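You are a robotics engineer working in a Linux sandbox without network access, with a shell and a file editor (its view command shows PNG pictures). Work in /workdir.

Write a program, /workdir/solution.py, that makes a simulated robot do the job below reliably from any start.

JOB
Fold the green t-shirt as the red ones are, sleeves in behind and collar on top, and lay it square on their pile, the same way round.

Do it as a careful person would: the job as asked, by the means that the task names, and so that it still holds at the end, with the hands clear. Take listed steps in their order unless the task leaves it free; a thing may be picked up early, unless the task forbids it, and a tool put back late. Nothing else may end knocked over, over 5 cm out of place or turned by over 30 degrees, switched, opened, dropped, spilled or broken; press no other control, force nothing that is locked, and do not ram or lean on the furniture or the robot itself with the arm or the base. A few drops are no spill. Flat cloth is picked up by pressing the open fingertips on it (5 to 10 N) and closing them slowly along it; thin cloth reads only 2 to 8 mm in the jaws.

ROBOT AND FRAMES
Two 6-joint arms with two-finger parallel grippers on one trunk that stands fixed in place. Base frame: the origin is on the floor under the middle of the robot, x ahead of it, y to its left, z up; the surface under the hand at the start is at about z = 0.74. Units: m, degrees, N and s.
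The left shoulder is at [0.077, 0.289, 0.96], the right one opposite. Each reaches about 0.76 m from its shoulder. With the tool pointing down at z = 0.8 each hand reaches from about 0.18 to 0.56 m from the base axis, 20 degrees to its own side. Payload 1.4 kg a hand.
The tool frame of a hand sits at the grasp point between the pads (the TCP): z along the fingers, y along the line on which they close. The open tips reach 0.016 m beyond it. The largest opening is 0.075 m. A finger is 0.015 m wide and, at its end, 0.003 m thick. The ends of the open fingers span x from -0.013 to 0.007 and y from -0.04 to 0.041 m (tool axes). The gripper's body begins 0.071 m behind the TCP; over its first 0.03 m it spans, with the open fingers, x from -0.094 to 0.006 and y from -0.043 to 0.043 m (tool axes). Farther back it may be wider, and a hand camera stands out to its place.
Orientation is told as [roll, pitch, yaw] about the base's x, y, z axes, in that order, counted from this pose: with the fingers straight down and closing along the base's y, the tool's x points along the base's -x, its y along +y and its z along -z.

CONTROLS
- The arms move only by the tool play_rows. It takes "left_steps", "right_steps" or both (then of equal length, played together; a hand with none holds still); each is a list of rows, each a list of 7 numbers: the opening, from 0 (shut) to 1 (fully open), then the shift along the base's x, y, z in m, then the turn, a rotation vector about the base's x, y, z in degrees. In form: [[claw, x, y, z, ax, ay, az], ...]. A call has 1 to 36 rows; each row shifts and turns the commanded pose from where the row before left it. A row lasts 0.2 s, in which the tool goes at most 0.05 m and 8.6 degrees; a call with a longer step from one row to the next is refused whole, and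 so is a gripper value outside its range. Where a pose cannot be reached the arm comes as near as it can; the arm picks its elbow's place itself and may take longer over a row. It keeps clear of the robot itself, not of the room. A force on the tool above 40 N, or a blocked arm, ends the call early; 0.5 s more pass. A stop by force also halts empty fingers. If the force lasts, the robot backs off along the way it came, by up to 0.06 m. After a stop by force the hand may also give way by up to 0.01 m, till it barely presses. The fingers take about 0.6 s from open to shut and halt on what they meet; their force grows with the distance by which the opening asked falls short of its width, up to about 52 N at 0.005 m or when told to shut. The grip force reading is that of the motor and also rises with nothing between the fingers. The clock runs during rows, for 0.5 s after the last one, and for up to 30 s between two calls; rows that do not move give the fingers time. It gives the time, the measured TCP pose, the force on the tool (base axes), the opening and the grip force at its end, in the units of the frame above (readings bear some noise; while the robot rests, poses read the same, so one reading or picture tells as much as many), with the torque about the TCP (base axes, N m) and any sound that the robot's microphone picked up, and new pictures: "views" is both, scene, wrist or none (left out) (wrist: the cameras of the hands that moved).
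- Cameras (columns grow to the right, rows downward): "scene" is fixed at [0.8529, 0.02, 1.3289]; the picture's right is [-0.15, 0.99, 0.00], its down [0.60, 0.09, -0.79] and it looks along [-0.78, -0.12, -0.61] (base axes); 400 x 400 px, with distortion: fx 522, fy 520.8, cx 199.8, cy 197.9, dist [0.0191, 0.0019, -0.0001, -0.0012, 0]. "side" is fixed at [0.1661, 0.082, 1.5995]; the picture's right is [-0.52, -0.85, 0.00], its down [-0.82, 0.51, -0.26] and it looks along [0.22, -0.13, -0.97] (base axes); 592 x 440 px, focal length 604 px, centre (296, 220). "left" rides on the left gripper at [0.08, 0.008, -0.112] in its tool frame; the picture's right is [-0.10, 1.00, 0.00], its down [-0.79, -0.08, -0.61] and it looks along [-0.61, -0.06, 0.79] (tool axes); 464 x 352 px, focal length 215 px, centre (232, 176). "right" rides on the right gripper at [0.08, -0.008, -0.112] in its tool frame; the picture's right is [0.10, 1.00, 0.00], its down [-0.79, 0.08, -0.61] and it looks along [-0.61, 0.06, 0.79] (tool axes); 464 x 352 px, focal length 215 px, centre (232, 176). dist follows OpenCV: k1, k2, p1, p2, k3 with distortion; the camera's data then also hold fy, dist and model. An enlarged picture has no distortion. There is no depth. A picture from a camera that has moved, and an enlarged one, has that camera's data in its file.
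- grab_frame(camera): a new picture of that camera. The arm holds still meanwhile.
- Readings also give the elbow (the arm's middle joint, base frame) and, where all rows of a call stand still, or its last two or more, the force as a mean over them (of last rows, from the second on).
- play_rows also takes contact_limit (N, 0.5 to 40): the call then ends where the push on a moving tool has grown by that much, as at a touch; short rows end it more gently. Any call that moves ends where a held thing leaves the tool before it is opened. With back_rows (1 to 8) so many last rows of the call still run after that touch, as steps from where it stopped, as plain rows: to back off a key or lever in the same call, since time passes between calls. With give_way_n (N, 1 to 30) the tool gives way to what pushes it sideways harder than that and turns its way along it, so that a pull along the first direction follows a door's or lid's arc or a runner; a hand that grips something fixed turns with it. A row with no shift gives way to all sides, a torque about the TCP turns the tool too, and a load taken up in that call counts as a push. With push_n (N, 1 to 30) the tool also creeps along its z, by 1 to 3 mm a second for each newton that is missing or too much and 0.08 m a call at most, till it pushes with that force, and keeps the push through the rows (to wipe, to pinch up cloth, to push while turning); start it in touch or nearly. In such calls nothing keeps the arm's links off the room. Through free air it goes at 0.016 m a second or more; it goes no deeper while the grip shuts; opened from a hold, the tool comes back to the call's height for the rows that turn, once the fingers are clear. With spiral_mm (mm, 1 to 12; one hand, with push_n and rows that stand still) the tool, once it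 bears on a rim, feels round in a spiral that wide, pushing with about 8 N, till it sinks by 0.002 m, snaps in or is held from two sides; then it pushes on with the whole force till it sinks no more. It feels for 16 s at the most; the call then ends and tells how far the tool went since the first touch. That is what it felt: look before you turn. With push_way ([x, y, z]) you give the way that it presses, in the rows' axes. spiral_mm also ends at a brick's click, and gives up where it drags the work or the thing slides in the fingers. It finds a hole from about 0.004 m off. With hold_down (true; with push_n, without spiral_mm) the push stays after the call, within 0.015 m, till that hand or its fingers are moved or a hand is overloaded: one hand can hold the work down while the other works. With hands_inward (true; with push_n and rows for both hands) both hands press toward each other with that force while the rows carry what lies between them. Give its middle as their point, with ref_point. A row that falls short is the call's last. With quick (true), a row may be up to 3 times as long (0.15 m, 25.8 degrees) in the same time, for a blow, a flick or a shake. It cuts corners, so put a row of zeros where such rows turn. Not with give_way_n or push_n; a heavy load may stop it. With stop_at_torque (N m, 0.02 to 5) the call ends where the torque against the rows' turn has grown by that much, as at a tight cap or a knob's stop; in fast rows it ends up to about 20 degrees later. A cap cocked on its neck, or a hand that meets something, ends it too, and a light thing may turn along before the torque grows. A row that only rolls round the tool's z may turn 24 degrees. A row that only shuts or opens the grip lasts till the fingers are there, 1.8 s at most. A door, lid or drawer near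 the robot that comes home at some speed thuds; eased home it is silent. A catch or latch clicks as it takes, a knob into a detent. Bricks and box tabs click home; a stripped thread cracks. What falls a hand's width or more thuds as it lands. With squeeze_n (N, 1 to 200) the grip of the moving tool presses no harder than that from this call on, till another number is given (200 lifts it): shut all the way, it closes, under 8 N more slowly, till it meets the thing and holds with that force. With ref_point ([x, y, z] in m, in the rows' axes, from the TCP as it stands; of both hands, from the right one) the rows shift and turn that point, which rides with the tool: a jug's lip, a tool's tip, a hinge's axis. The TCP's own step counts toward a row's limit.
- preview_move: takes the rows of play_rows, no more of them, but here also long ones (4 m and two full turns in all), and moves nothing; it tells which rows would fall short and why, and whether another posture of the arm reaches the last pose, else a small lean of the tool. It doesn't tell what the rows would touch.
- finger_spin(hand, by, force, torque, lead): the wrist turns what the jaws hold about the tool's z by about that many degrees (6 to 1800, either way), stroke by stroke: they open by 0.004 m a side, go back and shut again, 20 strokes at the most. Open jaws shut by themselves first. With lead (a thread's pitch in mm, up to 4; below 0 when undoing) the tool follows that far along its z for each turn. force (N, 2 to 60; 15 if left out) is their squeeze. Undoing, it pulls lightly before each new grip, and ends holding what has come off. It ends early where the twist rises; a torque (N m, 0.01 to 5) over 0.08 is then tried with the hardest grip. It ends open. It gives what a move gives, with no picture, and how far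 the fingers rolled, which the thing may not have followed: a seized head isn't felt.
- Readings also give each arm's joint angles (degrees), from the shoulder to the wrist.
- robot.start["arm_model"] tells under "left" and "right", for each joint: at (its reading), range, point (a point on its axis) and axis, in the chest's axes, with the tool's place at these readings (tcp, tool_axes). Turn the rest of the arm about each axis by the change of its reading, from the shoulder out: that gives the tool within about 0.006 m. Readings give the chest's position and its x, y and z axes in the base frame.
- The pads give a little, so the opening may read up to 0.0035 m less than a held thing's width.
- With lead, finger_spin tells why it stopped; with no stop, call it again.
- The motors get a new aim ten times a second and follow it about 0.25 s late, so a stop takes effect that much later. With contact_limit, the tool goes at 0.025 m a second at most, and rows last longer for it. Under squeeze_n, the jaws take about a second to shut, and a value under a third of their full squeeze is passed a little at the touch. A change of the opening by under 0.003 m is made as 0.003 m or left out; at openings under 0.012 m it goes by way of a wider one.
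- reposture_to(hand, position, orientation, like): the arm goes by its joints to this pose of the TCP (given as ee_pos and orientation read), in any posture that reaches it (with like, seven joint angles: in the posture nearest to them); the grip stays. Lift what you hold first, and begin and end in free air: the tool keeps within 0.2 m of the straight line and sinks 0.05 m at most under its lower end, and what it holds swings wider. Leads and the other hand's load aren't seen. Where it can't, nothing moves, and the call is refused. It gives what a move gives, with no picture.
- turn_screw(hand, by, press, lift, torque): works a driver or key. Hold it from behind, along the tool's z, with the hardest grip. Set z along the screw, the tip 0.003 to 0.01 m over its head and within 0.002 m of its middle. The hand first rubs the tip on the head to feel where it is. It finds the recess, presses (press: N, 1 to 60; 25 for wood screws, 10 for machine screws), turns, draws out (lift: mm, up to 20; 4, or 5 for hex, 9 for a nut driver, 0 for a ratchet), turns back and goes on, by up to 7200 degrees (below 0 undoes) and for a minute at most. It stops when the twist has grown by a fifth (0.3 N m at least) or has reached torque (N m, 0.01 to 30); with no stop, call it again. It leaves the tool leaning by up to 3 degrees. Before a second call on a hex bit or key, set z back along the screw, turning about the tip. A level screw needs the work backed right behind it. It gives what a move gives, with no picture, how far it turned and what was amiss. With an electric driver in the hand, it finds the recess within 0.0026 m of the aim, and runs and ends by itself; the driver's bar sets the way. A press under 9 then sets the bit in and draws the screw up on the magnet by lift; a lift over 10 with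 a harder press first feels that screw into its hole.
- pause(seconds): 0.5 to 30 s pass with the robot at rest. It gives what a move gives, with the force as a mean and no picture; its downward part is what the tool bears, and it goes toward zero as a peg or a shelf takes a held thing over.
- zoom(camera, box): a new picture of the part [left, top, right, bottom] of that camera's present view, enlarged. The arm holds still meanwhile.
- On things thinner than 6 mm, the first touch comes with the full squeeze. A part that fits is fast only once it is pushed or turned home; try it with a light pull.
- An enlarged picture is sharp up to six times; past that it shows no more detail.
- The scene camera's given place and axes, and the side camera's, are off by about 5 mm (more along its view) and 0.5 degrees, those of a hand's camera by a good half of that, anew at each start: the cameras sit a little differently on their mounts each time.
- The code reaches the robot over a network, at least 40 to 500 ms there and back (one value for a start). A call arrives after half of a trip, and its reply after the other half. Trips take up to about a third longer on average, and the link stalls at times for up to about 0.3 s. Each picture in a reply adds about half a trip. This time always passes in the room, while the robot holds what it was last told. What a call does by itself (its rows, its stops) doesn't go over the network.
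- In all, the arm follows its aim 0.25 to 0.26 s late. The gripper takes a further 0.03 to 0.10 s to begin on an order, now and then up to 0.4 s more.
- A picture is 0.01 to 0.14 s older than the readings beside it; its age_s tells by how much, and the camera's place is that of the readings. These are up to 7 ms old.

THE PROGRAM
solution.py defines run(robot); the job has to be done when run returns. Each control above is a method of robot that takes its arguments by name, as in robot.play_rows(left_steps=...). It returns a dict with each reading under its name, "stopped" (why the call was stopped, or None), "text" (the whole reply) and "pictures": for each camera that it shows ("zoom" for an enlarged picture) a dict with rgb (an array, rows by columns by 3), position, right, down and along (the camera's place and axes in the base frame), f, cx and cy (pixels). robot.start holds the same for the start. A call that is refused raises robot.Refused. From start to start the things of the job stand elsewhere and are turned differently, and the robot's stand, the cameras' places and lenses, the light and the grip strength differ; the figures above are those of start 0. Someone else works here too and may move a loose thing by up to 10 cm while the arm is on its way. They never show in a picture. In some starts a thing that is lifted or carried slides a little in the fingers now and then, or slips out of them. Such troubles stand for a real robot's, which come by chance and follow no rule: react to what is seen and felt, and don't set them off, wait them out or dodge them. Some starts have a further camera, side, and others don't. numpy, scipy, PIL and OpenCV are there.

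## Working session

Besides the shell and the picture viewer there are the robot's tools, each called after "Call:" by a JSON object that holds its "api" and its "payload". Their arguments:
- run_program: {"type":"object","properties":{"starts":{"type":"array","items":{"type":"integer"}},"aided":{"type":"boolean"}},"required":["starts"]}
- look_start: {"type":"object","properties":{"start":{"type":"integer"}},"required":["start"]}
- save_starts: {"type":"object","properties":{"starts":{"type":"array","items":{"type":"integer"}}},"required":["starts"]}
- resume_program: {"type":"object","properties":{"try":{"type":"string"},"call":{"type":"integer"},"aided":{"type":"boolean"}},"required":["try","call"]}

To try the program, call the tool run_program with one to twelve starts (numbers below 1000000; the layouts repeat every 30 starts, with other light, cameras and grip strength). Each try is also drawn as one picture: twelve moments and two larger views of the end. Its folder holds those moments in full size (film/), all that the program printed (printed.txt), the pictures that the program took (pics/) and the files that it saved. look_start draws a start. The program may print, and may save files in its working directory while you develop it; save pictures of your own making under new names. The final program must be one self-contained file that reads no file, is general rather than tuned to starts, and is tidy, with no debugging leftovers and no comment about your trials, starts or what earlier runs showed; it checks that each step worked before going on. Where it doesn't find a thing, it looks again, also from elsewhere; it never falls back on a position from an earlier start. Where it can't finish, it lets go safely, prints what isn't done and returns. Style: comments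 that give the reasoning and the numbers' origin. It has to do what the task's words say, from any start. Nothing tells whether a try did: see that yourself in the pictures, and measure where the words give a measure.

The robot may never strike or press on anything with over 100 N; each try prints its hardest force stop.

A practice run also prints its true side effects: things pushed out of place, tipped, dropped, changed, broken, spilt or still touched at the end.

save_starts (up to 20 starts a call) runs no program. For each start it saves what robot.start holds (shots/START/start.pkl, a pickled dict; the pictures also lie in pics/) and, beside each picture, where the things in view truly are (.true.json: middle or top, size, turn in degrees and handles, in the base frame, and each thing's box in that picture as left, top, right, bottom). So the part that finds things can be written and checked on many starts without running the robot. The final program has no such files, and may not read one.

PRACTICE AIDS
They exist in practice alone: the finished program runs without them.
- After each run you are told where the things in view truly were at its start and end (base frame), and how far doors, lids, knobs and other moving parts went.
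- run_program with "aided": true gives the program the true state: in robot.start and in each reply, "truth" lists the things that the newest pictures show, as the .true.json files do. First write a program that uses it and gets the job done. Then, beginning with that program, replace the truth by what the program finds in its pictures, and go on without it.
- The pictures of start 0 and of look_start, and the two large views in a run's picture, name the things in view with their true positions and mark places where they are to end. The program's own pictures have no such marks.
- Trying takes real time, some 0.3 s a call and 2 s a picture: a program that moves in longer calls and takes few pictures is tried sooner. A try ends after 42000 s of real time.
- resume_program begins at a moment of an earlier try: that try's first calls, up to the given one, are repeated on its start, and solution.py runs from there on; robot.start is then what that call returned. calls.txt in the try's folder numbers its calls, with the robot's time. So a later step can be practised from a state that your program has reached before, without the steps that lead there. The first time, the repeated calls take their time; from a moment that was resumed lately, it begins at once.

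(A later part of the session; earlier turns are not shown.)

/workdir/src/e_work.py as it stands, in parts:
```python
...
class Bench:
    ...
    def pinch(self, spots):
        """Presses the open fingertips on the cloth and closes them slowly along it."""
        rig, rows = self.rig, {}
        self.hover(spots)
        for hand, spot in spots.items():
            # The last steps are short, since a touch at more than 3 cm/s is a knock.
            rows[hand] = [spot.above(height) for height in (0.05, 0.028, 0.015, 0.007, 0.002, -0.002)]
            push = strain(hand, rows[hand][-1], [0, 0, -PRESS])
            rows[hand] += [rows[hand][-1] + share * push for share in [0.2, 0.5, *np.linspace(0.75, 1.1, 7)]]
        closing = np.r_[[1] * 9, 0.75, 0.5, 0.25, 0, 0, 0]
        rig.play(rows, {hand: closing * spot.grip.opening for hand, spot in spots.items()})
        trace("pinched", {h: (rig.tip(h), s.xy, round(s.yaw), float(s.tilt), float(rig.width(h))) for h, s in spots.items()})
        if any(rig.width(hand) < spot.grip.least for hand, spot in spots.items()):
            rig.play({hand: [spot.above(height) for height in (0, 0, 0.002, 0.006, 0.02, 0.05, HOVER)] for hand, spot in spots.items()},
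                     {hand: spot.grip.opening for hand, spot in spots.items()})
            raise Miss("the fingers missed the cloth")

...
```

```bash
cd /workdir; cat src/f_job.py
```

```text
# ---------------------------------------------------------------- the job

INSET = 0.021       # a corner is pinched this far inside its tip, where it is wider than the jaws
FOLD_LINE = 0.088   # the side folds lie this far from the middle
SIGNS = ((1, "+"), (-1, "-"))
OPT = {}


def area(box, step=0.06):
    """Points all over a Box."""
    u, v = (np.linspace(-side / 2, side / 2, int(side / step) + 2) for side in box.size)
    return box.world(np.dstack(np.meshgrid(u, v)).reshape(-1, 2))


class Lane(Box):
    """The ground for a lay. The held edge ends at `centre`, with the cloth toward `yaw` from it.
    The cloth hangs `drop` from the hands, the right one `lead` ahead of the left along the cloth."""

    def __init__(self, centre, yaw, drop, lead=0):
        super().__init__(centre, yaw, (0, 0))
        self.drop, self.lead, self.run = drop, lead, drop + 0.06

    def stations(self, points, span):
        """From the points up to the top, and from there down, for hands `span` apart."""
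        start, across = (points["left"] + points["right"]) / 2, points["left"] - points["right"]
        turn = wrap(self.yaw + 90 - heading(across))
        peak, high = self.world([self.run, 0]), self.drop + 0.035
        width = math.sqrt(max(span**2 - self.lead**2, 0.01))
        up, down = {}, {}
        for hand, side in SIDE.items():
            def station(centre, z, share, width, slope):
                along, rise = way(slope)
                ahead = -side * self.lead / 2 * share * at(-along * way(self.yaw), rise)
                point = at(centre + side * width / 2 * way(self.yaw + 90 - turn * (1 - share)), TABLE + z) + ahead
                return point, turn * share, UPRIGHT
            up[hand] = [(at(points[hand], TABLE + 0.06), 0, UPRIGHT),
                        station(start + 0.25 * (peak - start), 0.17, 0.4, min(norm(across), width), 90),
                        station(start + 0.65 * (peak - start), 0.1 + 0.55 * high, 0.85, width - 0.03, 90),
                        station(peak, high, 1, width + 0.015, 90)]
            down[hand] = [station(self.world([self.run * (1 - gone), 0]), 0.009 + (high - 0.009) * left, 1, width + more, slope)
                          for gone, left, more, slope in ((0.05, 0.88, 0.012, 90), (0.25, 0.66, 0.012, 75), (0.5, 0.42, 0.012, 55),
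                                                          (0.75, 0.2, 0.008, 35), (0.9, 0.06, 0.003, 15), (1, 0, -0.002, 0))]
        return up, down

    def shorten(self, rig, points, span):
        """Takes as much off the run as the arms are too short for."""
        while self.run > 0.2 and any(rig.reach(hand, up[-1][0], self.yaw) is None for wide in (span, span + 0.06)
                                     for hand, up in self.stations(points, wide)[0].items()):
            self.run -= 0.01
        self.run -= 0.01 * (self.run < self.drop + 0.06)


class Job(Bench):
    def __init__(self, robot):
        super().__init__(robot)
        self.lay_out()

    def lay_out(self):
        corners = self.table.corners()
        self.front, self.end = corners[:, 0].min(), corners[:, 1].max()
        self.middle = float(np.clip(0, self.pile.centre[1] + 0.42, self.end - 0.26))
        self.field = Box((0.47, self.middle), 0, (0.5, 0.52))
        self.history, self.misses = [], 0

    def corner_grip(self, tip):
        inward, _ = self.top.inward(tip)
        return Grip(tip + (INSET + 0.006 * min(self.misses, 2)) * inward, heading(inward))

    def lay(self, spots, points, span, lane):
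        """Lifts the held cloth, draws it taut and lays it toward the robot, so that the table drags it flat."""
        rig = self.rig
        up, down = lane.stations(points, span)
        self.carry(spots, up, 0.3)
        for _ in range(6):
            told, got = (norm(rig.tip("left", q["left"]) - rig.tip("right", q["right"]))
                         for q in (rig.aim, {hand: rig.posture(hand) for hand in HANDS}))
            trace("stretch", round(told, 3), round(got, 3), [float(rig.width(h)) for h in HANDS])
            span += 0.03
            wider = {hand: way[-1:] for hand, way in lane.stations(points, span)[0].items()}
            if told - got > 0.02 or not all(rig.holds(hand) and self.route(spots[hand], wider[hand])[0] is not None for hand in HANDS):
                break
            self.carry(spots, wider, 0.15)
        taut = lane.stations(points, got)[1]
        if all(q is not None for hand in HANDS for q in self.route(spots[hand], taut[hand])):
            down = taut
        self.carry(spots, down, 0.24)
        self.let_go(spots, down, -0.012 * way(lane.yaw))

    def plan_lay(self, grips, span, lanes):
        points = {hand: grip.xy for hand, grip in grips.items()}
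        for lane in lanes:
            lane.shorten(self.rig, points, span)
            up, down = lane.stations(points, span)
            spots = self.plan(grips, {hand: up[hand] + down[hand] for hand in HANDS})
            if spots:
                return spots, lane
        trace("no plan", points)
        return None, None

    def pinch_and_lay(self, grips, span, lanes):
        spots, lane = self.plan_lay(grips, span, lanes)
        if spots:
            trace("lane", lane.centre, lane.yaw, round(lane.run, 2))
            self.pinch(spots)
            self.lay(spots, {hand: grip.xy for hand, grip in grips.items()}, span, lane)
        return bool(spots)

    def spread(self, lie):
        """Hangs the shirt from a tip, trails it out on the table, takes what hung lowest and lays it down by both.
        Below a sleeve hangs the other sleeve or the opposite hem corner, and both lay the shirt open."""
        rig, top = self.rig, self.top
        reach = norm(top.rim - top.grid.xy[top.shirt].mean(0))
        tips = [k for k in np.argsort(-reach) if reach[k] >= np.roll(reach, 8 - k)[:17].max()]
        tips = list(top.rim[np.roll(tips, 1 - self.history.count("spread"))])
        if lie.merit > 0.5 and self.history[-3:] != ["spread"] * 3:
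            tips = [lie.sleeve_tip(side) for side, sign in SIGNS if lie.shows("sleeve" + sign, "shoulder" + sign) > 0.5] + tips
        for hand, tip in itertools.product(HANDS[::-1], (tip for tip in tips if tip is not None)):
            grip = self.corner_grip(tip)
            high, end = self.field.world(np.array([[0.05, -0.11], [-0.17, 0.27]]) * [1, SIDE[hand]])
            up = [(at(grip.xy, TABLE + 0.08), 0, UPRIGHT), (at((grip.xy + high) / 2, TABLE + 0.3), 0, UPRIGHT), (at(high, TABLE + 0.53), 0, UPRIGHT)]
            down = [(at(high + (end - high) * gone, TABLE + z), 0, UPRIGHT) for gone, z in ((0.1, 0.42), (0.25, 0.3), (0.5, 0.21), (0.75, 0.15), (1, 0.1))]
            spots = self.plan({hand: grip}, {hand: up + down})
            if spots:
                break
        else:
            raise Trouble("the shirt lies out of reach")
        other, along = OTHER[hand], unit(end - high)
        self.pinch(spots)
        self.carry(spots, {hand: up}, 0.35)
        self.carry(spots, {hand: down}, 0.3)
        top = self.look(area(Box(end - 0.31 * along, heading(along), (0.38, 0.26))), [other], tag="trail")
        if not rig.holds(hand) or not len(top.rim):
            raise Trouble("the shirt has slipped out")
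        low = top.rim[(norm(top.rim - end) * ((top.rim - end) @ along < 0)).argmax()]
        grip, span = self.corner_grip(low), norm(low - end)
        points = {hand: end, other: grip.xy}
        lane = Lane((max(0.27, self.front), self.middle), 0, 0.33)
        lane.shorten(rig, points, span)
        second = self.plan({other: grip}, {other: lane.stations(points, span)[0][other][:1]})
        if not second:
            raise Trouble("the shirt's end lies out of reach")
        self.pinch(second)
        self.lay({**spots, **second}, points, span, lane)
        return True

    def side_grips(self, hem, tip):
        return {"left": self.corner_grip(hem), "right": self.corner_grip(tip)}

    def side_lanes(self):
        return [Lane((max(0.27, self.front - 0.02) + more, self.middle), 0, 0.42, OPT["lead"]) for more in (0, 0.025)]

    def lay_by_side(self, lie):
        """Lays the shirt across, with its collar to the right, by the sleeve and the hem corner of one side."""
        found = []
        for side, sign in SIGNS:
            hem, tip = lie.hem_corner(side), lie.sleeve_tip(side)
            if hem is None or tip is None or lie.shows("side" + sign) < 0.3:
                continue
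            if lie.shows("sleeve" + sign) + lie.shows("shoulder" + sign, "neck" + sign) > 0.65 and 0.24 < norm(hem - tip) < 0.42:
                # With the collar to the right, side 1 is the far one; brought near, it turns the shirt over.
                flips = side > 0
                face_up = (lie.print_shows() > 0.001) != flips
                sharp = max(self.top.inward(hem)[1], self.top.inward(tip)[1])
                found.append((sharp - face_up, side, hem, tip))
        for _, side, hem, tip in sorted(found, key=lambda option: option[0]):
            trace("side", side, hem, tip)
            if self.pinch_and_lay(self.side_grips(hem, tip), 0.325, self.side_lanes()):
                return True
        return False

    def hem_lanes(self):
        """The left hand takes the right hem corner next, and can't get at it to the right of y = -0.1.
        Where the table ends too soon for that, the shirt is laid aslant."""
        y = min(0.05, self.end - 0.15)
        yaw = float(np.clip((self.end - y - 0.22) * 220, -16, -7))
        x = max(0.28, self.front + 0.03) - 0.15 * way(yaw)[1]
        return [Lane((x + more, y), yaw, 0.42) for more in (0, 0.025)]

    def lay_by_hem(self, lie):
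        corners = [lie.hem_corner(side) for side in (1, -1)]
        if any(p is None for p in corners) or lie.shows("hem+", "hem-") + lie.shows("side+", "side-") < 0.7:
            return False
        # With side 1 in the left hand, the shirt comes down with the same face up.
        pairs = (corners, corners[::-1]) if lie.print_shows() > 0.001 else (corners[::-1], corners)
        return any(self.pinch_and_lay(dict(zip(HANDS, map(self.corner_grip, pair))), 0.27, self.hem_lanes())
                   for pair in pairs if pair[0][1] > pair[1][1] - 0.1)

    def turn_over(self, lie):
        """Turns the face-up shirt over by one of its fold lines, so that the side beyond falls on its back."""
        places = {"left": np.array([OPT["hem"][0], FOLD_LINE]), "right": np.array([0.382, FOLD_LINE])}
        if abs(wrap(lie.yaw + 90)) > 35 or lie.print_shows() < 0.001:
            return False
        fits = {hand: lie.near(place) for hand, place in places.items()}
        points = {hand: fits[hand].world(place) for hand, place in places.items()}
        span = norm(points["left"] - points["right"])
        trace("turn_over?", round(lie.print_shows(), 4), [round(float(f.share), 2) for f in fits.values()], round(span, 3), points)
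        if min(fit.share for fit in fits.values()) < 0.78 or span < 0.27:
            return False
        # The hem is open. One finger goes down beside it, so that front and back are both pushed into
        # the jaws, where they read 3 mm or more; the front alone reads 2 mm.
        grips = {"left": Grip(points["left"], fits["left"].yaw + 90, 15, opening=OPT["hem"][1], least=0.0026 if self.misses < 2 else 0.001),
                 "right": Grip(points["right"], fits["right"].yaw, 90)}
        return self.pinch_and_lay(grips, 0.345, [Lane((max(0.275, self.front + 0.025) + more, self.middle), 0, 0.33) for more in (0, 0.025)])

    def fold(self, grips, ends, rise, z, lean):
        """Carries the pinched edge over an arc to `ends` and lets it go there."""
        chords = {hand: ends[hand] - grip.xy for hand, grip in grips.items()}
        travel = unit(sum(chords.values()))

        def arcs(starts):
            return {hand: [(at(starts[hand].xy + chord * (1 - math.cos(a)) / 2, TABLE + z * min(1, a) + rise * norm(chord) / 2 * math.sin(a)), 0,
                            grips[hand].tilt * way(grips[hand].yaw) - travel * lean * max(0, a / math.pi * 1.5 - 0.5))
                           for a in np.radians([30, 60, 90, 120, 150, 180])]
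                    for hand, chord in chords.items()}
        spots = self.plan(grips, arcs(grips))
        if not spots:
            trace("no plan", {h: g.xy for h, g in grips.items()})
            return False
        self.pinch(spots)
        stations = arcs(spots)
        if any(q is None for hand, spot in spots.items() for q in self.route(spot, stations[hand])):
            stations = arcs(grips)
        if OPT.get("film") and z > 0.015:
            self.carry(spots, {h: s[:3] for h, s in stations.items()}, 0.14)
            snap(self.rig, "foldmid")
            self.carry(spots, {h: s[3:] for h, s in stations.items()}, 0.14)
        else:
            self.carry(spots, stations, 0.14)
        trace("folded", {h: (self.rig.tip(h), ends[h], float(self.rig.width(h))) for h in spots})
        snap(self.rig, "fold", ("scene", "side") + HANDS * (z > 0.015))
        self.let_go(spots, stations, 0.03 * travel)
        return True

    def near_fold(self, lie):
        """The line of the first fold, as a Box with its origin at the hem; None if it isn't there or isn't straight."""
        rim = lie.local(self.top.rim)
        near = rim[(turned(self.top.normals, -lie.yaw)[:, 1] < -0.9) & (rim[:, 0] > 0.04) & (rim[:, 0] < 0.37) & (rim[:, 1] < 0)]
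        if len(near) < 40 or abs(wrap(lie.yaw + 90)) > 30:
            return None
        slope, offset = np.polyfit(*near.T, 1)
        rough = np.std(near[:, 1] - offset - slope * near[:, 0])
        trace("near fold", round(offset, 3), round(offset + 0.4 * slope, 3), "rough", round(rough, 4), "print", round(lie.print_shows(), 4))
        if rough > 0.005 or max(abs(offset + FOLD_LINE), abs(offset + 0.4 * slope + FOLD_LINE)) > 0.03:
            return None
        return Box(lie.world([0, offset]), lie.yaw + math.degrees(math.atan(slope)), (0, 0))

    def fold_far_side(self, lie):
        """Folds the far side and its sleeve onto the back, square to the near fold."""
        edge, tip = self.near_fold(lie), lie.sleeve_tip(1)
        if edge is None or tip is None:
            return False
        hem = lie.near(HEM_CORNER).world(HEM_CORNER + [0.02, -0.016 - 0.005 * min(self.misses, 2)])
        grips = {"left": Grip(hem, lie.yaw, 90), "right": self.corner_grip(tip)}
        ends = {}
        for hand, grip in grips.items():
            u, v = edge.local(grip.xy)
            ends[hand] = edge.world([u + 0.004 * -SIDE[hand], 2 * 0.185 - v + OPT["slack"][hand]])
        return self.fold(grips, ends, 0.8, 0.012, 20)

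    def outline_box(self, yaw):
        """The rectangle that the folded shirt fills, turned about `yaw`; None if it has no four sides."""
        top = self.top
        off = wrap(np.degrees(np.arctan2(top.normals[:, 1], top.normals[:, 0])) - yaw, 90)
        turn = off[(np.abs(off[:, None] - off) < 8).sum(1).argmax()]
        for _ in range(3):
            turn = off[np.abs(off - turn) < 12].mean()
        box = Box(top.rim.mean(0), yaw + turn, (0, 0))
        rim, out = box.local(top.rim), turned(top.normals, -box.yaw)
        sides = [[rim[sign * out[:, k] > 0.8, k] for k in (0, 1)] for sign in (-1, 1)]
        if min(len(side) for pair in sides for side in pair) < 8:
            return None
        low, high = (np.array([np.median(side) for side in pair]) for pair in sides)
        box = Box(box.world((low + high) / 2), box.yaw, high - low)
        trace("box", box.centre, round(box.yaw, 1), box.size, "out", round(-box.depth(top.rim).min(), 3), "in", round(box.depth(top.rim).max(), 3))
        wide = lambda u: np.ptp(box.local(top.rim)[np.abs(box.local(top.rim)[:, 0] - u) < 0.01, 1]).round(3)
        trace("widths", [float(wide(k * box.size[0])) for k in (-0.4, -0.2, 0, 0.2, 0.4)])
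        return box

    def fold_in_half(self, strip):
        """Folds the collar's end over to the hem by its two corners. They are only 15 cm
        apart, so each hand leans toward its own side and the two pass each other."""
        rim = strip.local(self.top.rim)
        end = rim[np.abs(rim[:, 0] - strip.size[0] / 2 + 0.05) < 0.02, 1]
        apart = max(0.14, np.ptp(end) - 0.026 - 0.008 * min(self.misses, 2))
        corners = [np.array([rim[np.abs(rim[:, 1] - v + 0.004 * np.sign(v)) < 0.006, 0].max(initial=0) - OPT["neck"], v])
                   for v in (end.min() + end.max()) / 2 + np.array([-apart, apart]) / 2]
        for pair, tilt in itertools.product((corners, corners[::-1]), (30, 36)):
            grips = {hand: Grip(strip.world(corner), strip.yaw + 90 - 90 * SIDE[hand], 15, opening=0.45, tilt=tilt) for hand, corner in zip(HANDS, pair)}
            ends = {hand: strip.world(corner * [-1, 1] + [OPT["over"], 0]) for hand, corner in zip(HANDS, pair)}
            if self.fold(grips, ends, OPT["rise"], 0.025, 0):
                return True
        return False

    def look_at_pile(self):
        views = self.views_of(area(Box(self.pile.centre, self.pile.yaw, self.pile.size + 0.06)), ["right"])
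        pile = find_pile(views, Grid(self.pile.centre, 0.25, 0.002), TABLE + 0.032)
        trace("pile", vars(pile), views=views, outline=pile.corners(), z=TABLE + 0.032)
        self.pile = pile
        self.rig.block = pile, PILE_TOP

    def tow_path(self, bundle, hitch, straight):
        """Places and turns of the hitch that bring the folded shirt square onto the pile, the last part `straight`.
        Towed cloth follows as a trailer does: a point 16 cm behind the hitch only ever moves toward it."""
        axle = hitch - 0.16 * unit(hitch)
        first, last = way(bundle.yaw + heading(hitch)), way(self.pile.yaw + heading(hitch))
        end = self.pile.world(axle)
        a, b, t = bundle.world(axle), end - straight * last, np.linspace(0, 1, 80)[:, None]
        curves = []
        for ahead, behind in itertools.product((0.05, 0.1, 0.15, 0.2, 0.3, 0.4), repeat=2):
            p, q = a + ahead * first, b - behind * last
            track = (1 - t)**3 * a + 3 * t * (1 - t) * ((1 - t) * p + t * q) + t**3 * b
            facing = unit((1 - t)**2 * (p - a) + 2 * t * (1 - t) * (q - p) + t * t * (b - q))
            curves.append(((norm(np.diff(facing, axis=0)) / norm(np.diff(track, axis=0))).max(), track, facing))
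        bend, track, facing = min(curves, key=lambda curve: curve[0])
        places = np.vstack([track + 0.16 * facing, end + 0.16 * last])
        turns = [wrap(heading(v) - heading(first)) for v in (*facing, last)]
        gone = np.r_[0, np.cumsum(norm(np.diff(places, axis=0)))]
        stops = np.linspace(0, gone[-1], math.ceil(gone[-1] / 0.03) + 1)
        trace("tow", straight, round(math.degrees(math.atan(0.16 * bend))), round(gone[-1], 2))
        return np.array([np.interp(stops, gone, x) for x in places.T]).T, np.interp(stops, gone, turns)

    def onto_pile(self, bundle):
        """Tows the folded shirt by a corner of its fold over the table and up onto the pile.
        Hung from one hand it would fall into a tent, and the other hand doesn't reach that far."""
        self.look_at_pile()
        inset, along, opening = OPT["hitch"]
        hitch = (inset - bundle.size / 2) * [along, 1]
        grip = Grip(bundle.world(hitch), bundle.yaw + heading(hitch) + OPT["across"], 15, TABLE + 0.003, opening, strict=0.2)
        for straight in np.arange(OPT["straight"], -0.01, -0.04):
            places, turns = self.tow_path(bundle, hitch, straight)
            high = PILE_TOP + OPT["lift"]
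            heights = np.interp(-self.pile.depth(places), [0.02, 0.12], [high, TABLE + 0.025])
            heights[0] = TABLE + 0.015
            heights[-3:] = np.linspace(high, PILE_TOP + 0.014, 4)[1:]
            stations = {"right": [(at(xy, z), turn, UPRIGHT) for xy, z, turn in zip(places, heights, turns)]}
            spots = self.plan({"right": grip}, stations)
            if spots:
                break
        else:
            trace("no plan", grip.xy)
            return False
        self.pinch(spots)
        on = int(np.argmax(self.pile.depth(places) > 0))
        cuts = [0, on - 4, on + 1, (on + 1 + len(places)) // 2, len(places)]
        for a, b in zip(cuts, cuts[1:]):
            self.carry(spots, {"right": stations["right"][a:b]}, 0.12)
            if a == 0:
                self.watch()
            snap(self.rig, "tow", ("side", "left", "right"))
        trace("carried", self.rig.tip("right"), places[-1], float(self.rig.width("right")))
        self.let_go(spots, stations, 0.015 * way(self.pile.yaw + heading(hitch)))
        return True

    def watch(self):
        q = self.rig.reach("left", np.array([0.3, max(-0.05, self.pile.centre[1] + 0.5), 0.93]), -75, 25 * way(-75))
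        if q is not None and self.rig.keep_apart({"left": [q]}):
            self.rig.move({"left": [q]}, 0.45)

    def attempt(self, name, step, *things):
        """Tries a step and notes it, unless it turns out not to apply or misses the cloth."""
        self.history.append(name)
        try:
            done = step(*things)
        except Miss:
            self.history.pop()
            self.misses += 1
            raise
        if not done:
            self.history.pop()
        self.misses *= not done
        return done

    def advance(self):
        """Looks at the shirt and does the next step. Returns whether the job is done."""
        last = self.history[-1] if self.history else "start"
        if last == "pile":
            self.look(area(Box(self.pile.centre, self.pile.yaw, (0.3, 0.26))), ["right"], z=TABLE + 0.055, tag="end")
            box = self.outline_box(self.pile.yaw) if len(self.top.rim) else None
            self.rig.travel({"right": self.rig.reach("right", at(self.pile.world([-0.1, 0.22]), 0.86), -70, 20 * way(-70))}, rest=1)
            snap(self.rig, "end", ("side", "right"))
            trace("end", box and (self.pile.local(box.centre), wrap(box.yaw - self.pile.yaw), box.size))
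            return True
        near = max(0.275, self.front + 0.025)
        ground, z = {"start": (Box(self.top.outline.mean(0), 0, (0.3, 0.3)), 0.003),
                     "over": (Box((near + 0.16, self.middle), 0, (0.42, 0.5)), 0.003),
                     "strip": (Box((near + 0.1, self.middle), 0, (0.3, 0.5)), 0.007),
                     "half": (Box((near + 0.1, self.middle + 0.1), 0, (0.3, 0.32)), 0.015)}.get(last, (self.field, 0.003))
        top = self.look(area(ground), z=TABLE + z, tag="after_" + last)
        if not len(top.rim):
            raise Trouble("the shirt is nowhere to be seen")
        box = self.outline_box(-90) if last in ("strip", "half") else None
        if box and last == "half" and box.size[0] < 0.3:
            return not self.attempt("pile", self.onto_pile, Box(box.centre, box.yaw + 180, box.size))
        if box and box.size[0] > 0.35 and box.size[1] < 0.23:
            return not self.attempt("half", self.fold_in_half, box)
        lie = find_lies(top)[0]
        trace("lie", round(lie.merit, 2), round(lie.yaw), round(top.area, 3))
        steps = [("strip", self.fold_far_side)] * (last in ("over", "strip"))
        steps += [("over", self.turn_over)]
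        steps += [("side", self.lay_by_side)] * (self.history[-3:] != ["side"] * 3)
        steps += [("hem", self.lay_by_hem)] * (self.history[-2:] != ["hem"] * 2)
        if not (lie.merit > 0.35 and top.area > 0.05 and any(self.attempt(name, step, lie) for name, step in steps)):
            self.attempt("spread", self.spread, lie)
        return False
```

```bash
cd /workdir; cat exp/e11.py; cat tools/mk.sh tools/dev.py tools/seq.py tools/rows.py tools/tops.py tools/lib.py tools/off.py
```

```text
TOW = {  # start: hitch (inset, along, opening), across, straight, lift
    0: ((0.022, 1, 0.6), 90, 0.24, 0.015), 3: ((0.022, 1, 0.6), 90, 0.24, 0.04), 12: ((0.022, 1, 0.6), 90, 0.08, 0.015),
    15: ((0.022, 1, 0.6), 90, 0.08, 0.04), 21: ((0.022, 1, 0.6), 90, 0.16, 0.025), 24: ((0.025, 0, 0.7), 90, 0.24, 0.05),
    1: ((0.025, 0.5, 0.7), 90, 0.2, 0.03), 9: ((0.03, 1, 0.6), 0, 0.16, 0.025), 5: ((0.022, 1, 0.6), 90, 0.24, 0.025),
    4: ((0.03, 1, 0.7), 90, 0.16, 0.025), 8: ((0.022, 1, 0.6), 90, 0.0, 0.025), 13: ((0.022, 1, 0.6), 90, 0.24, 0.065)}
@guarded
def run(robot):
    V=variant(robot);K=list(TOW).index(V) if V in TOW else 0
    hitch,across,straight,lift=TOW.get(V,TOW[0])
    OPT.update(lead=(0.065,0.025)[K%2],hem=((0.016,0.55),(0.012,0.45))[K//2%2],slack={'left':0.025,'right':0.045},
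               neck=(0.015,0.026)[K//4%2],rise=(0.6,0.8,0.7)[K%3],over=0.0,hitch=hitch,across=across,straight=straight,lift=lift,film=1)
    J=Job(robot);trace('variant',OPT)
    for n in range(14):
        if len(J.history)>=9 and J.history[-1] not in ('over','strip','half','pile'): break
        try:
            if J.advance(): return
        except Miss as t: trace('MISS',t)
        except Trouble as t:
            trace('TROUBLE',t);snap(J.rig,'trouble');J.stand_back()
#!/bin/bash
# usage: mk.sh exp/file.py   (dev build: src/*.py + harness + experiment)
cd /workdir; (echo "import os;os.environ['OPENBLAS_NUM_THREADS']='1'"; cat src/*.py tools/dev.py "$@") > solution.py; python3 -c "import ast;ast.parse(open('solution.py').read())"; date


# ======================= development harness (not part of the final program)
import time, pickle, os, traceback
cv2.setNumThreads(1)
np.set_printoptions(precision=3, suppress=True, linewidth=200)
_T0 = time.time()
_N = [0]
def log(*a):
    with open('log.txt', 'a') as f: print(*a, file=f)
def _plain(v):
    if isinstance(v, dict): return {k: _plain(x) for k, x in v.items()}
    if isinstance(v, (list, tuple)): return [_plain(x) for x in v]
    if type(v).__module__ in ('numpy', 'builtins') : return v
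    return {'__cls__': type(v).__name__, **{k: _plain(x) for k, x in vars(v).items() if k not in ('robot', 'xy', 'reply')}}
def trace(tag, *a, **data):
    log('   #', tag, *a)
    if data:
        with open(f'tr_{_N[0]:03d}_{tag}.pkl', 'wb') as f: pickle.dump(_plain(dict(data, truth=_TR[0], call=_N[0])), f)
_TR = [None]
class Recorder:
    def __init__(s, robot): s._r = robot; s.start = robot.start; s.Refused = robot.Refused; s._truth(robot.start)
    def _truth(s, r):
        for t in r.get('truth') or []:
            if 'green' in t['name'] and t != _TR[0]:
                _TR[0] = t; log('   T', {k: t.get(k) for k in ('own_corners', 'neck', 'lies_open', 'top_z')})
    def __getattr__(s, name):
        def call(**kw):
            r = getattr(s._r, name)(**kw); _N[0] += 1
            o = f"{_N[0]} [{r.get('time', 0):.1f}|{time.time()-_T0:.0f}] {name}"
            if name == 'play_rows':
                for h in HANDS:
                    if h + '_steps' in kw: o += f" {h[0]}{len(kw[h+'_steps'])}:{np.array(r[h+'_ee_pos'])} F{r[h+'_ft_force']} w{r[h+'_gripper_width']}"
            for k, v in r.items():
                if k not in ('stopped', 'text', 'time', 'pictures', 'truth', 'chest position', 'chest axes', 'arm_model', 'stops so far', 'taken') and not k.startswith(('left_', 'right_')) and 'joints allow' not in k: o += f' |!! {k}: {v}'
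            if r.get('stopped'): o += ' STOPPED'
            log(o); s._truth(r)
            return r
        return call

def snap(rig,tag,cams=('scene','side')):
    for c in cams:
        if c in rig.robot.start['pictures']:
            cv2.imwrite(f's_{_N[0]:03d}_{tag}_{c}.jpg',rig.robot.grab_frame(camera=c)['pictures'][c]['rgb'][...,::-1])
def variant(robot):
    p=robot.start['left_ee_pos']
    m=re.search(r'start(\d+)',os.getcwd())
    return int(m.group(1)) if m else int(round(abs(p[0])*1e4+abs(p[1])*1e4))
def guarded(f):
    def run(robot):
        try: f(Recorder(robot))
        except Exception as e:
            log(traceback.format_exc());print('EXC',repr(e)[:80])
    return run
# one line per try: the sequence of looks, troubles and missing plans
import sys,glob,re
for d in sorted(glob.glob(f'/workdir/runs/{sys.argv[1]}_start*'),key=lambda d:int(d.split('start')[-1])):
    o=[];n=0
    for l in open(d+'/log.txt'):
        m=re.match(r'(\d+) \[',l)
        if m:
            n=m[1]
            if 'STOPPED' in l: o.append('STOP@'+n)
            elif '|!!' in l: o.append('!!@'+n)
        m=re.match(r'\s+# (after_\w+|end|TROUBLE.*|no plan|lie \S+)',l)
        if m: o.append(m[1].replace('after_','').replace('lie ','m')+('@'+n if m[1].startswith('after') else ''))
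        if l.startswith('Traceback'): o.append('EXC')
    print(d.split('start')[-1],' '.join(o))
# usage: rows.py RUN width n start... : one row of top views per start
exec(open('/workdir/tools/tops.py').read().split("if __name__")[0])
ims=[];names=[];n=int(sys.argv[3])
for s in sys.argv[4:]:
    s,_,k=s.partition(':');k=int(k or 1)
    fs=sorted(glob.glob(f'/workdir/runs/{sys.argv[1]}_start{s}/tr_*_after_*.pkl')+glob.glob(f'/workdir/runs/{sys.argv[1]}_start{s}/tr_*_end.pkl'))[k:][:n]
    for f in fs:
        ims.append(draw(f,None,(0.27,0.29),0.002));names.append(f.split('start')[1].replace('tr_','').replace('after_','')[:-4])
    for _ in range(n-len(fs)): ims.append(np.zeros((270,290,3),np.uint8));names.append('')
sheet(ims,'/workdir/v/a.png',n,int(sys.argv[2]),names)
# usage: tops.py out cols width glob...  : top-view mosaics of trace files with outline and truth
exec(open('/workdir/tools/lib.py').read())
def mosaic(views,g,z=TABLE+0.003):
    acc=np.zeros(g.shape+(3,),np.float32);W=np.zeros(g.shape,np.float32)
    for v in views:
        w=v.sees(g,2.2,z)/((0.2+v.slant(g)**2)*(v.C[2]-z))**4
        wood=colours(v)[...,2]>0
        gain=np.float32([215,170,115])/np.median(v.rgb[wood],axis=0) if wood.sum()>500 else 1
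        acc+=v.warp(v.rgb,g,z)*gain*w[...,None];W+=w
    return (acc/(W[...,None]+1e-9)).clip(0,255).astype(np.uint8)[...,::-1].copy()
def draw(f,centre=None,half=(0.3,0.36),step=0.0018):
    d=load(f);views=d['views']
    o=d.get('outline')
    if centre is None: centre=(o.max(0)+o.min(0))/2 if o is not None and len(o) else (0.42,0)
    g=Grid(centre,half,step);im=mosaic(views,g,d.get('z',TABLE+0.003));P=lambda p:tuple(np.round(g.to_px(p)).astype(int).tolist())
    for x in np.arange(0,1,0.1):
        for y in np.arange(-1,1,0.1): cv2.circle(im,P([x,y]),2 if abs(y)<1e-6 and abs(x-.4)<1e-6 else 1,(60,60,60),-1)
    if o is not None and len(o): cv2.polylines(im,[np.round(g.to_px(o)).astype(np.int32)],True,(255,255,0),1)
    t=d.get('truth')
    if t:
        for k,p in enumerate(t['own_corners']): cv2.circle(im,P(p),4,(0,0,255) if k<2 else (255,0,0),2)
        cv2.circle(im,P(t['neck']),4,(255,0,255),2)
    for h,p in d.get('tips',{}).items():
        if p[2]<0.95: cv2.drawMarker(im,P(p),(0,255,255),0,10,2)
    for poly in d.get('lines',[]): cv2.polylines(im,[np.round(g.to_px(poly)).astype(np.int32)],False,(0,255,255),1)
    for p in d.get('marks',[]): cv2.drawMarker(im,P(p),(255,255,255),1,8,1)
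    return im
if __name__=='__main__':
    fs=[f for a in sys.argv[4:] for f in sorted(glob.glob(a))]
    sheet([draw(f) for f in fs],sys.argv[1],int(sys.argv[2]),int(sys.argv[3]),[f.split('start')[1].replace('tr_','')[:-4] for f in fs])
import os,glob,pickle,sys
os.environ['OPENBLAS_NUM_THREADS']='1'
for _f in sorted(glob.glob('/workdir/src/*.py')): exec(compile(open(_f).read(),_f,'exec'))
sys.path.insert(0,'/workdir/tools')
from sheet import sheet
np.set_printoptions(precision=3,suppress=True,linewidth=200)
def log(*a): print(*a)
def trace(*a,**k): pass
def revive(v):
        d={k:revive(x) for k,x in v.items()}
        if '__cls__' in d:
            c=globals().get(d.pop('__cls__'))
            if c is None: return d
            o=c.__new__(c);o.__dict__.update(d)
            if c is Grid: o.xy=o.to_xy(np.dstack(np.meshgrid(np.arange(o.shape[1]),np.arange(o.shape[0])))).astype(np.float32)
            return o
        return d
    if isinstance(v,list): return [revive(x) for x in v]
    return v
def load(f): return revive(pickle.load(open(f,'rb')))
# offline Job from a run folder (no robot): job(folder), job.load_top(trace)
exec(open('/workdir/tools/tops.py').read().split("if __name__")[0])
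class Still:
    def __init__(s):
        s.start={'pictures':{h:{'position':np.zeros(3)} for h in HANDS}}
        for h in HANDS: s.start[h+'_joint angles']=np.insert(PARKED,2,0);s.start[h+'_gripper_width']=0
def job(folder):
    d=load(glob.glob(folder+'/tr_*_room.pkl')[0])
    J=Job.__new__(Job);J.rig=rig=Rig(Still());rig.calibration.x=d['x'];rig.shift={h:rig.calibration.shift(h) for h in HANDS}
    J.table,J.pile=d['table'],d['pile']
    for k in range(4):
        normal = way(J.table.yaw + 90 * k);point = J.table.centre - normal * J.table.size[k % 2] / 2
        if min((SHOULDER[hand][:2] - point) @ normal for hand in HANDS) > 0.2: rig.walls.append((point, normal))
    J.grid=Grid((0.45, 0), (0.42, 0.75), 0.003);J.room_views=d['views'];J.lay_out()
    return J
def load_top(J,f):
    d=load(f);J.top=TopView(d['views'],J.grid,d.get('z',TABLE+0.003));return J.top
```

```bash
cd /workdir; sed -i 's/m=re.match(r.\\s+# (after_\\w+|end|TROUBLE.\*|no plan|lie \\S+).,l)/m=re.match(r"\\s+# (after_\\w+|end|TROUBLE.*|MISS.*|no plan|lie \\S+)",l)/' tools/seq.py; python3 tools/seq.py 018 | sed 's/the fingers missed the cloth/fingers/g; s/the cloth isn.t where it was seen/moved/g'
```

```text
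0 start@53 m0.27 spread@73 m0.35 spread@93 m0.71 no plan no plan hem@104 m0.54 hem@114 m0.52 spread@135 m0.83 hem@146 m0.83 no plan side@158 m0.84 side@170 m0.6 over@181 m0.7 STOP@189
1 start@53 m0.29 spread@74 m0.7 hem@87 m0.85 side@98 m1.02 over@110 m0.78 strip@121 half@137 end end
3 start@53 m0.28 spread@74 m0.39 side@85 m0.68 MISS fingers side@93 m0.66 STOP@97 side@104 m0.72 side@114 m1.16 no plan no plan spread@134 m0.7 side@145 m0.75 side@156 m0.76 side@167 m0.85
4 start@53 m0.29 spread@74 m0.55 hem@88 m0.9 side@99 m1.27 over@111 m0.89 strip@122 half@138 no plan
5 start@53 m0.27 spread@73 m0.7 hem@88 m1.14 side@99 m0.87 over@111 m0.86 strip@122 half@138 end end
8 start@53 m0.28 spread@74 m0.63 hem@85 m0.79 side@96 m1.07 MISS fingers side@104 m1.11 MISS fingers side@112 m1.11 over@124 m0.63 strip@135 half@151 end end
9 start@53 m0.27 spread@74 m0.65 hem@85 m0.72 side@96 m0.93 over@108 m0.87 side@121 m1.05 MISS fingers side@129 m1.11 MISS fingers side@137 m1.11 over@149 m0.56 side@160 m0.71 over@171 m0.78 strip@182 half@198 end end
12 start@53 m0.28 spread@73 m0.55 hem@84 m0.8 side@95 m0.89 over@106 m0.81 side@117 m0.84 STOP@122 side@128 m0.44 no plan no plan TROUBLE the shirt's end lies out of reach spread@150 m0.28 MISS moved spread@155 m0.29 MISS moved spread@160 m0.3 spread@181 m0.36
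13 start@53 m0.28 spread@76 m0.58 MISS fingers spread@84 m0.57 hem@95 m0.72 side@105 m1.09 MISS fingers side@113 m1.27 MISS fingers side@123 m1.25 over@135 m0.67 side@146 m0.83 over@158 m0.87 strip@169 half@185 end end
15 start@53 m0.28 spread@71 m0.62 hem@82 m1.09 side@93 m0.68 over@105 m0.83 MISS fingers over@113 m0.85 MISS fingers over@121 m0.84 strip@132 no plan no plan TROUBLE the arms are in each other's way half@154 end end
21 start@53 m0.28 spread@73 m0.54 MISS fingers spread@81 m0.54 MISS fingers spread@89 m0.54 MISS fingers spread@97 m0.54 hem@108 m0.49 hem@118 m0.47 spread@138 m0.47 hem@150 m0.44 hem@163 m0.84 no plan no plan spread@186 m0.94 hem@198 m0.65
24 start@53 m0.27 spread@77 m0.58 hem@91 m0.89 side@102 m1.01 over@113 m0.72 strip@124 no plan no plan half@140 STOP@166 TROUBLE an arm was held up on its way end end
```

```bash
cd /workdir; for s in 0 3 12 21; do echo == $s; grep -E "# (pinched|MISS|TROUBLE|lie|turn_over|no plan|after|side|near fold)" runs/018_start$s/log.txt | cut -c1-230 | sed 's/array//g; s/np.float64//g' | head -70; done 2>&1 | head -170
```

```text
== 0
   # after_start 2 0.0324
   # lie 0.27 62 0.032
   # pinched {'right': (([ 0.498, -0.058,  0.742]), ([ 0.496, -0.059]), 95, 0.0, 0.0058)}
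   # pinched {'left': (([0.468, 0.037, 0.741]), ([0.471, 0.036]), -125, 0.0, 0.0029)}
   # after_spread 2 0.0612
   # lie 0.35 -53 0.061
   # pinched {'right': (([0.285, 0.217, 0.75 ]), ([0.288, 0.217]), 95, 20.0, 0.003)}
   # pinched {'left': (([ 0.49 , -0.013,  0.741]), ([ 0.492, -0.011]), -135, 0.0, 0.0024)}
   # after_spread 2 0.1096
   # lie 0.71 100 0.11
   # side -1 [ 0.548 -0.159] [0.58  0.148]
   # no plan {'left': ([ 0.531, -0.147]), 'right': ([0.561, 0.14 ])}
   # no plan {'left': ([ 0.299, -0.2  ]), 'right': ([ 0.531, -0.147])}
   # pinched {'left': (([ 0.543, -0.168,  0.745]), ([ 0.547, -0.165]), -36, 41.0, 0.0029), 'right': (([ 0.296, -0.198,  0.744]), ([ 0.301, -0.2  ]), 77, 0.0, 0.0022)}
   # after_hem 2 0.1084
   # lie 0.54 -8 0.108
   # pinched {'left': (([0.318, 0.162, 0.742]), ([0.318, 0.164]), -47, 0.0, 0.003), 'right': (([ 0.29 , -0.05 ,  0.744]), ([ 0.288, -0.056]), -3, 0.0, 0.0034)}
   # after_hem 2 0.1075
   # lie 0.52 -8 0.107
   # pinched {'right': (([ 0.582, -0.124,  0.745]), ([ 0.586, -0.123]), 77, 23.0, 0.0038)}
   # pinched {'left': (([ 0.52 , -0.009,  0.743]), ([ 0.521, -0.01 ]), 31, 21.0, 0.0026)}
   # after_spread 2 0.1075
   # lie 0.83 -174 0.108
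   # pinched {'left': (([0.566, 0.138, 0.741]), ([0.566, 0.136]), 45, 9.0, 0.0018), 'right': (([ 0.582, -0.126,  0.744]), ([ 0.583, -0.127]), -41, 22.0, 0.0032)}
   # after_hem 2 0.1237
   # lie 0.83 -12 0.124
   # side 1 [0.307 0.177] [0.623 0.224]
   # no plan {'left': ([0.321, 0.161]), 'right': ([0.614, 0.205])}
   # side -1 [ 0.266 -0.083] [ 0.559 -0.206]
   # pinched {'left': (([ 0.287, -0.08 ,  0.746]), ([ 0.288, -0.081]), 30, 0.0, 0.0014), 'right': (([ 0.554, -0.182,  0.741]), ([ 0.56 , -0.184]), 103, 0.0, 0.0022)}
   # after_side 2 0.1293
   # lie 0.84 -88 0.129
   # side 1 [0.58  0.122] [ 0.666 -0.133]
   # pinched {'left': (([0.574, 0.104, 0.741]), ([0.572, 0.106]), 38, 16.0, 0.0019), 'right': (([ 0.649, -0.126,  0.745]), ([ 0.651, -0.127]), -11, 32.0, 0.0026)}
   # after_side 2 0.1186
   # lie 0.6 -79 0.119
   # turn_over? 0.0043 [0.81, 0.9] 0.291 {'left': ([0.494, 0.127]), 'right': ([ 0.506, -0.164])}
   # pinched {'left': (([0.494, 0.122, 0.741]), ([0.494, 0.127]), -11, 0.0, 0.004), 'right': (([ 0.506, -0.164,  0.741]), ([ 0.508, -0.166]), 100, 0.0, 0.0038)}
   # after_over 2 0.0991
   # lie 0.7 -81 0.099
   # near fold -0.054 -0.088 rough 0.0073 print 0.0
   # side 1 [0.443 0.218] [ 0.574 -0.057]
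   # pinched {'left': (([0.431, 0.204, 0.741]), ([0.432, 0.202]), 51, 0.0, 0.0019), 'right': (([ 0.555, -0.057,  0.744]), ([ 0.555, -0.056]), 3, 17.0, 0.0029)}
== 3
   # after_start 2 0.0329
   # lie 0.28 119 0.033
   # pinched {'right': (([ 0.43 , -0.124,  0.744]), ([ 0.427, -0.125]), 89, 0.0, 0.0039)}
   # pinched {'left': (([0.496, 0.023, 0.742]), ([0.496, 0.026]), -139, 0.0, 0.0023)}
   # after_spread 2 0.0646
   # lie 0.39 -41 0.065
   # side 1 [0.273 0.206] [0.541 0.069]
   # pinched {'left': (([0.273, 0.182, 0.743]), ([0.275, 0.183]), -85, 0.0, 0.0031), 'right': (([0.528, 0.063, 0.746]), ([0.528, 0.061]), 28, 24.0, 0.0031)}
   # after_side 2 0.1112
   # lie 0.68 -74 0.111
   # side -1 [0.259 0.157] [ 0.238 -0.173]
   # pinched {'left': (([0.274, 0.132, 0.748]), ([0.277, 0.137]), -47, 0.0, 0.0016), 'right': (([ 0.254, -0.158,  0.746]), ([ 0.254, -0.159]), 50, 0.0, 0.0)}
   # MISS the fingers missed the cloth
   # after_side 2 0.1117
   # lie 0.66 -73 0.112
   # side -1 [0.257 0.159] [ 0.239 -0.173]
   # pinched {'left': (([0.272, 0.132, 0.747]), ([0.274, 0.135]), -56, 0.0, 0.0026), 'right': (([ 0.259, -0.158,  0.746]), ([ 0.258, -0.158]), 54, 0.0, 0.0018)}
   # after_side 2 0.1227
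   # lie 0.72 -76 0.123
   # side -1 [0.284 0.189] [ 0.277 -0.154]
   # pinched {'left': (([0.298, 0.165, 0.744]), ([0.299, 0.17 ]), -55, 0.0, 0.0036), 'right': (([ 0.291, -0.134,  0.744]), ([ 0.29 , -0.137]), 50, 0.0, 0.0039)}
   # after_side 2 0.1407
   # lie 1.16 -82 0.141
   # no plan {'left': ([0.289, 0.166]), 'right': ([0.554, 0.184])}
   # no plan {'left': ([0.554, 0.184]), 'right': ([0.289, 0.166])}
   # pinched {'right': (([ 0.691, -0.08 ,  0.746]), ([ 0.689, -0.081]), 14, 42.0, 0.0026)}
   # pinched {'left': (([0.535, 0.066, 0.745]), ([0.53, 0.07]), 39, 20.0, 0.0026)}
   # after_spread 2 0.0904
   # lie 0.7 -40 0.09
   # side 1 [0.279 0.255] [0.538 0.096]
   # pinched {'left': (([0.283, 0.231, 0.743]), ([0.285, 0.235]), -81, 0.0, 0.0062), 'right': (([0.528, 0.094, 0.746]), ([0.526, 0.09 ]), 28, 28.0, 0.0031)}
   # after_side 2 0.1141
   # lie 0.75 -75 0.114
   # side -1 [0.28  0.175] [ 0.247 -0.175]
   # pinched {'left': (([0.278, 0.15 , 0.743]), ([0.279, 0.15 ]), -92, 0.0, 0.0039), 'right': (([ 0.262, -0.155,  0.745]), ([ 0.263, -0.162]), 38, 0.0, 0.006)}
   # after_side 2 0.1157
   # lie 0.76 -73 0.116
   # side -1 [0.27  0.186] [ 0.244 -0.166]
   # pinched {'left': (([0.282, 0.163, 0.744]), ([0.284, 0.169]), -56, 0.0, 0.0021), 'right': (([ 0.261, -0.149,  0.745]), ([ 0.262, -0.154]), 48, 0.0, 0.007)}
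   # after_side 2 0.1311
   # lie 0.85 -76 0.131
   # pinched {'right': (([ 0.261, -0.156,  0.744]), ([ 0.261, -0.158]), 42, 0.0, 0.0031)}
   # pinched {'left': (([0.475, 0.117, 0.742]), ([0.472, 0.119]), -114, 0.0, 0.0023)}
== 12
   # after_start 2 0.0339
   # lie 0.28 93 0.034
   # pinched {'right': (([ 0.385, -0.084,  0.743]), ([ 0.382, -0.084]), 63, 0.0, 0.0038)}
   # pinched {'left': (([0.398, 0.052, 0.743]), ([0.399, 0.054]), -85, 0.0, 0.0057)}
   # after_spread 2 0.0942
   # lie 0.55 176 0.094
   # pinched {'left': (([0.532, 0.11 , 0.743]), ([0.531, 0.113]), 40, 13.0, 0.0024), 'right': (([ 0.506, -0.161,  0.742]), ([ 0.505, -0.161]), -43, 0.0, 0.0011)}
   # after_hem 2 0.1224
   # lie 0.8 5 0.122
   # side -1 [ 0.29  -0.086] [ 0.603 -0.169]
   # pinched {'left': (([ 0.306, -0.073,  0.744]), ([ 0.306, -0.073]), 39, 0.0, 0.003), 'right': (([ 0.597, -0.154,  0.743]), ([ 0.597, -0.151]), 45, 18.0, 0.0027)}
   # after_side 2 0.1328
   # lie 0.89 -78 0.133
   # turn_over? 0.005 [0.83, 0.94] 0.33 {'left': ([0.502, 0.199]), 'right': ([ 0.557, -0.126])}
   # pinched {'left': (([0.503, 0.2  , 0.741]), ([0.502, 0.201]), 4, 0.0, 0.0027), 'right': (([ 0.556, -0.124,  0.742]), ([ 0.555, -0.124]), 87, 8.0, 0.0032)}
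   # after_over 2 0.0998
   # lie 0.81 -81 0.1
   # near fold -0.045 -0.088 rough 0.0011 print 0.0
   # side 1 [0.431 0.222] [ 0.584 -0.091]
   # pinched {'left': (([0.423, 0.203, 0.742]), ([0.422, 0.203]), 60, 0.0, 0.0019), 'right': (([ 0.567, -0.086,  0.742]), ([ 0.567, -0.086]), -7, 15.0, 0.003)}
   # after_side 2 0.1295
   # lie 0.84 -77 0.129
   # turn_over? 0.0044 [0.66, 0.91] 0.34 {'left': ([0.48, 0.19]), 'right': ([ 0.52 , -0.148])}
   # side -1 [0.272 0.181] [ 0.222 -0.175]
   # pinched {'left': (([0.286, 0.163, 0.743]), ([0.288, 0.168]), -38, 0.0, 0.0024), 'right': (([ 0.24 , -0.16 ,  0.744]), ([ 0.239, -0.161]), 64, 0.0, 0.0065)}
   # after_side 2 0.0506
   # lie 0.44 -71 0.051
   # no plan {'left': ([0.306, 0.182]), 'right': ([0.552, 0.261])}
   # no plan {'left': ([0.552, 0.261]), 'right': ([0.306, 0.182])}
   # pinched {'right': (([0.525, 0.143, 0.749]), ([0.526, 0.142]), 66, 38.0, 0.0046)}
   # TROUBLE the shirt's end lies out of reach
   # after_spread 4 0.0325
   # lie 0.28 98 0.033
   # MISS the cloth isn't where it was seen
   # after_spread 2 0.0331
   # lie 0.29 96 0.033
   # MISS the cloth isn't where it was seen
   # after_spread 2 0.0333
   # lie 0.3 -150 0.033
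   # pinched {'right': (([ 0.414, -0.229,  0.743]), ([ 0.413, -0.232]), 8, 0.0, 0.0024)}
   # pinched {'left': (([ 0.392, -0.028,  0.743]), ([ 0.387, -0.022]), -121, 0.0, 0.0032)}
   # after_spread 2 0.0488
   # lie 0.36 83 0.049
   # pinched {'right': (([0.421, 0.099, 0.744]), ([0.422, 0.097]), 14, 11.0, 0.0024)}
   # pinched {'left': (([0.456, 0.043, 0.743]), ([0.456, 0.045]), -125, 0.0, 0.0041)}
== 21
   # after_start 2 0.0329
   # lie 0.28 61 0.033
   # pinched {'right': (([ 0.469, -0.146,  0.741]), ([ 0.465, -0.148]), -83, 0.0, 0.0033)}
   # pinched {'left': (([0.456, 0.048, 0.744]), ([0.459, 0.049]), -105, 0.0, 0.0059)}
   # after_spread 2 0.0907
   # lie 0.54 177 0.091
   # pinched {'left': (([0.508, 0.099, 0.741]), ([0.508, 0.1  ]), 38, 0.0, 0.0026), 'right': (([ 0.495, -0.169,  0.741]), ([ 0.494, -0.17 ]), -40, 0.0, 0.0)}
   # MISS the fingers missed the cloth
   # after_spread 2 0.0918
   # lie 0.54 177 0.092
   # pinched {'left': (([0.504, 0.099, 0.741]), ([0.504, 0.1  ]), 40, 0.0, 0.0033), 'right': (([ 0.488, -0.167,  0.741]), ([ 0.487, -0.168]), -43, 0.0, 0.0)}
   # MISS the fingers missed the cloth
   # after_spread 2 0.0915
   # lie 0.54 177 0.091
   # pinched {'left': (([0.499, 0.096, 0.741]), ([0.5  , 0.097]), 41, 0.0, 0.003), 'right': (([ 0.488, -0.165,  0.741]), ([ 0.486, -0.165]), -45, 0.0, 0.0)}
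   # MISS the fingers missed the cloth
   # after_spread 2 0.0918
   # lie 0.54 177 0.092
   # pinched {'left': (([0.502, 0.096, 0.741]), ([0.502, 0.098]), 42, 0.0, 0.0033), 'right': (([ 0.487, -0.165,  0.741]), ([ 0.486, -0.166]), -42, 0.0, 0.0017)}
   # after_hem 2 0.1109
   # lie 0.49 -7 0.111
   # pinched {'left': (([0.353, 0.166, 0.743]), ([0.353, 0.166]), -45, 0.0, 0.0073), 'right': (([ 0.322, -0.061,  0.745]), ([ 0.319, -0.06 ]), 14, 0.0, 0.0059)}
   # after_hem 2 0.1038
   # lie 0.47 -5 0.104
   # pinched {'right': (([ 0.623, -0.151,  0.745]), ([ 0.623, -0.154]), -44, 38.0, 0.0073)}
   # pinched {'left': (([0.452, 0.055, 0.743]), ([0.452, 0.057]), -127, 0.0, 0.0073)}
   # after_spread 2 0.0601
   # lie 0.47 -142 0.06
   # pinched {'left': (([0.292, 0.21 , 0.744]), ([0.289, 0.212]), -76, 0.0, 0.0069), 'right': (([0.466, 0.018, 0.743]), ([0.467, 0.016]), 0, 8.0, 0.0023)}
   # after_hem 2 0.0658
   # lie 0.44 84 0.066
   # pinched {'left': (([ 0.59 , -0.073,  0.745]), ([ 0.591, -0.073]), -37, 41.0, 0.0026), 'right': (([ 0.332, -0.068,  0.745]), ([ 0.324, -0.073]), -66, 0.0, 0.003)}
   # after_hem 2 0.1251
   # lie 0.84 66 0.125
   # side 1 [ 0.243 -0.111] [0.317 0.224]
```

```bash
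cd /workdir; python3 tools/rows.py 018 240 8 0 3 12 21 9 13 && echo ok; python3 -c "
from PIL import Image; print(Image.open('/workdir/v/a.png').size)"
```

```text
ok
(1920, 1338)
```

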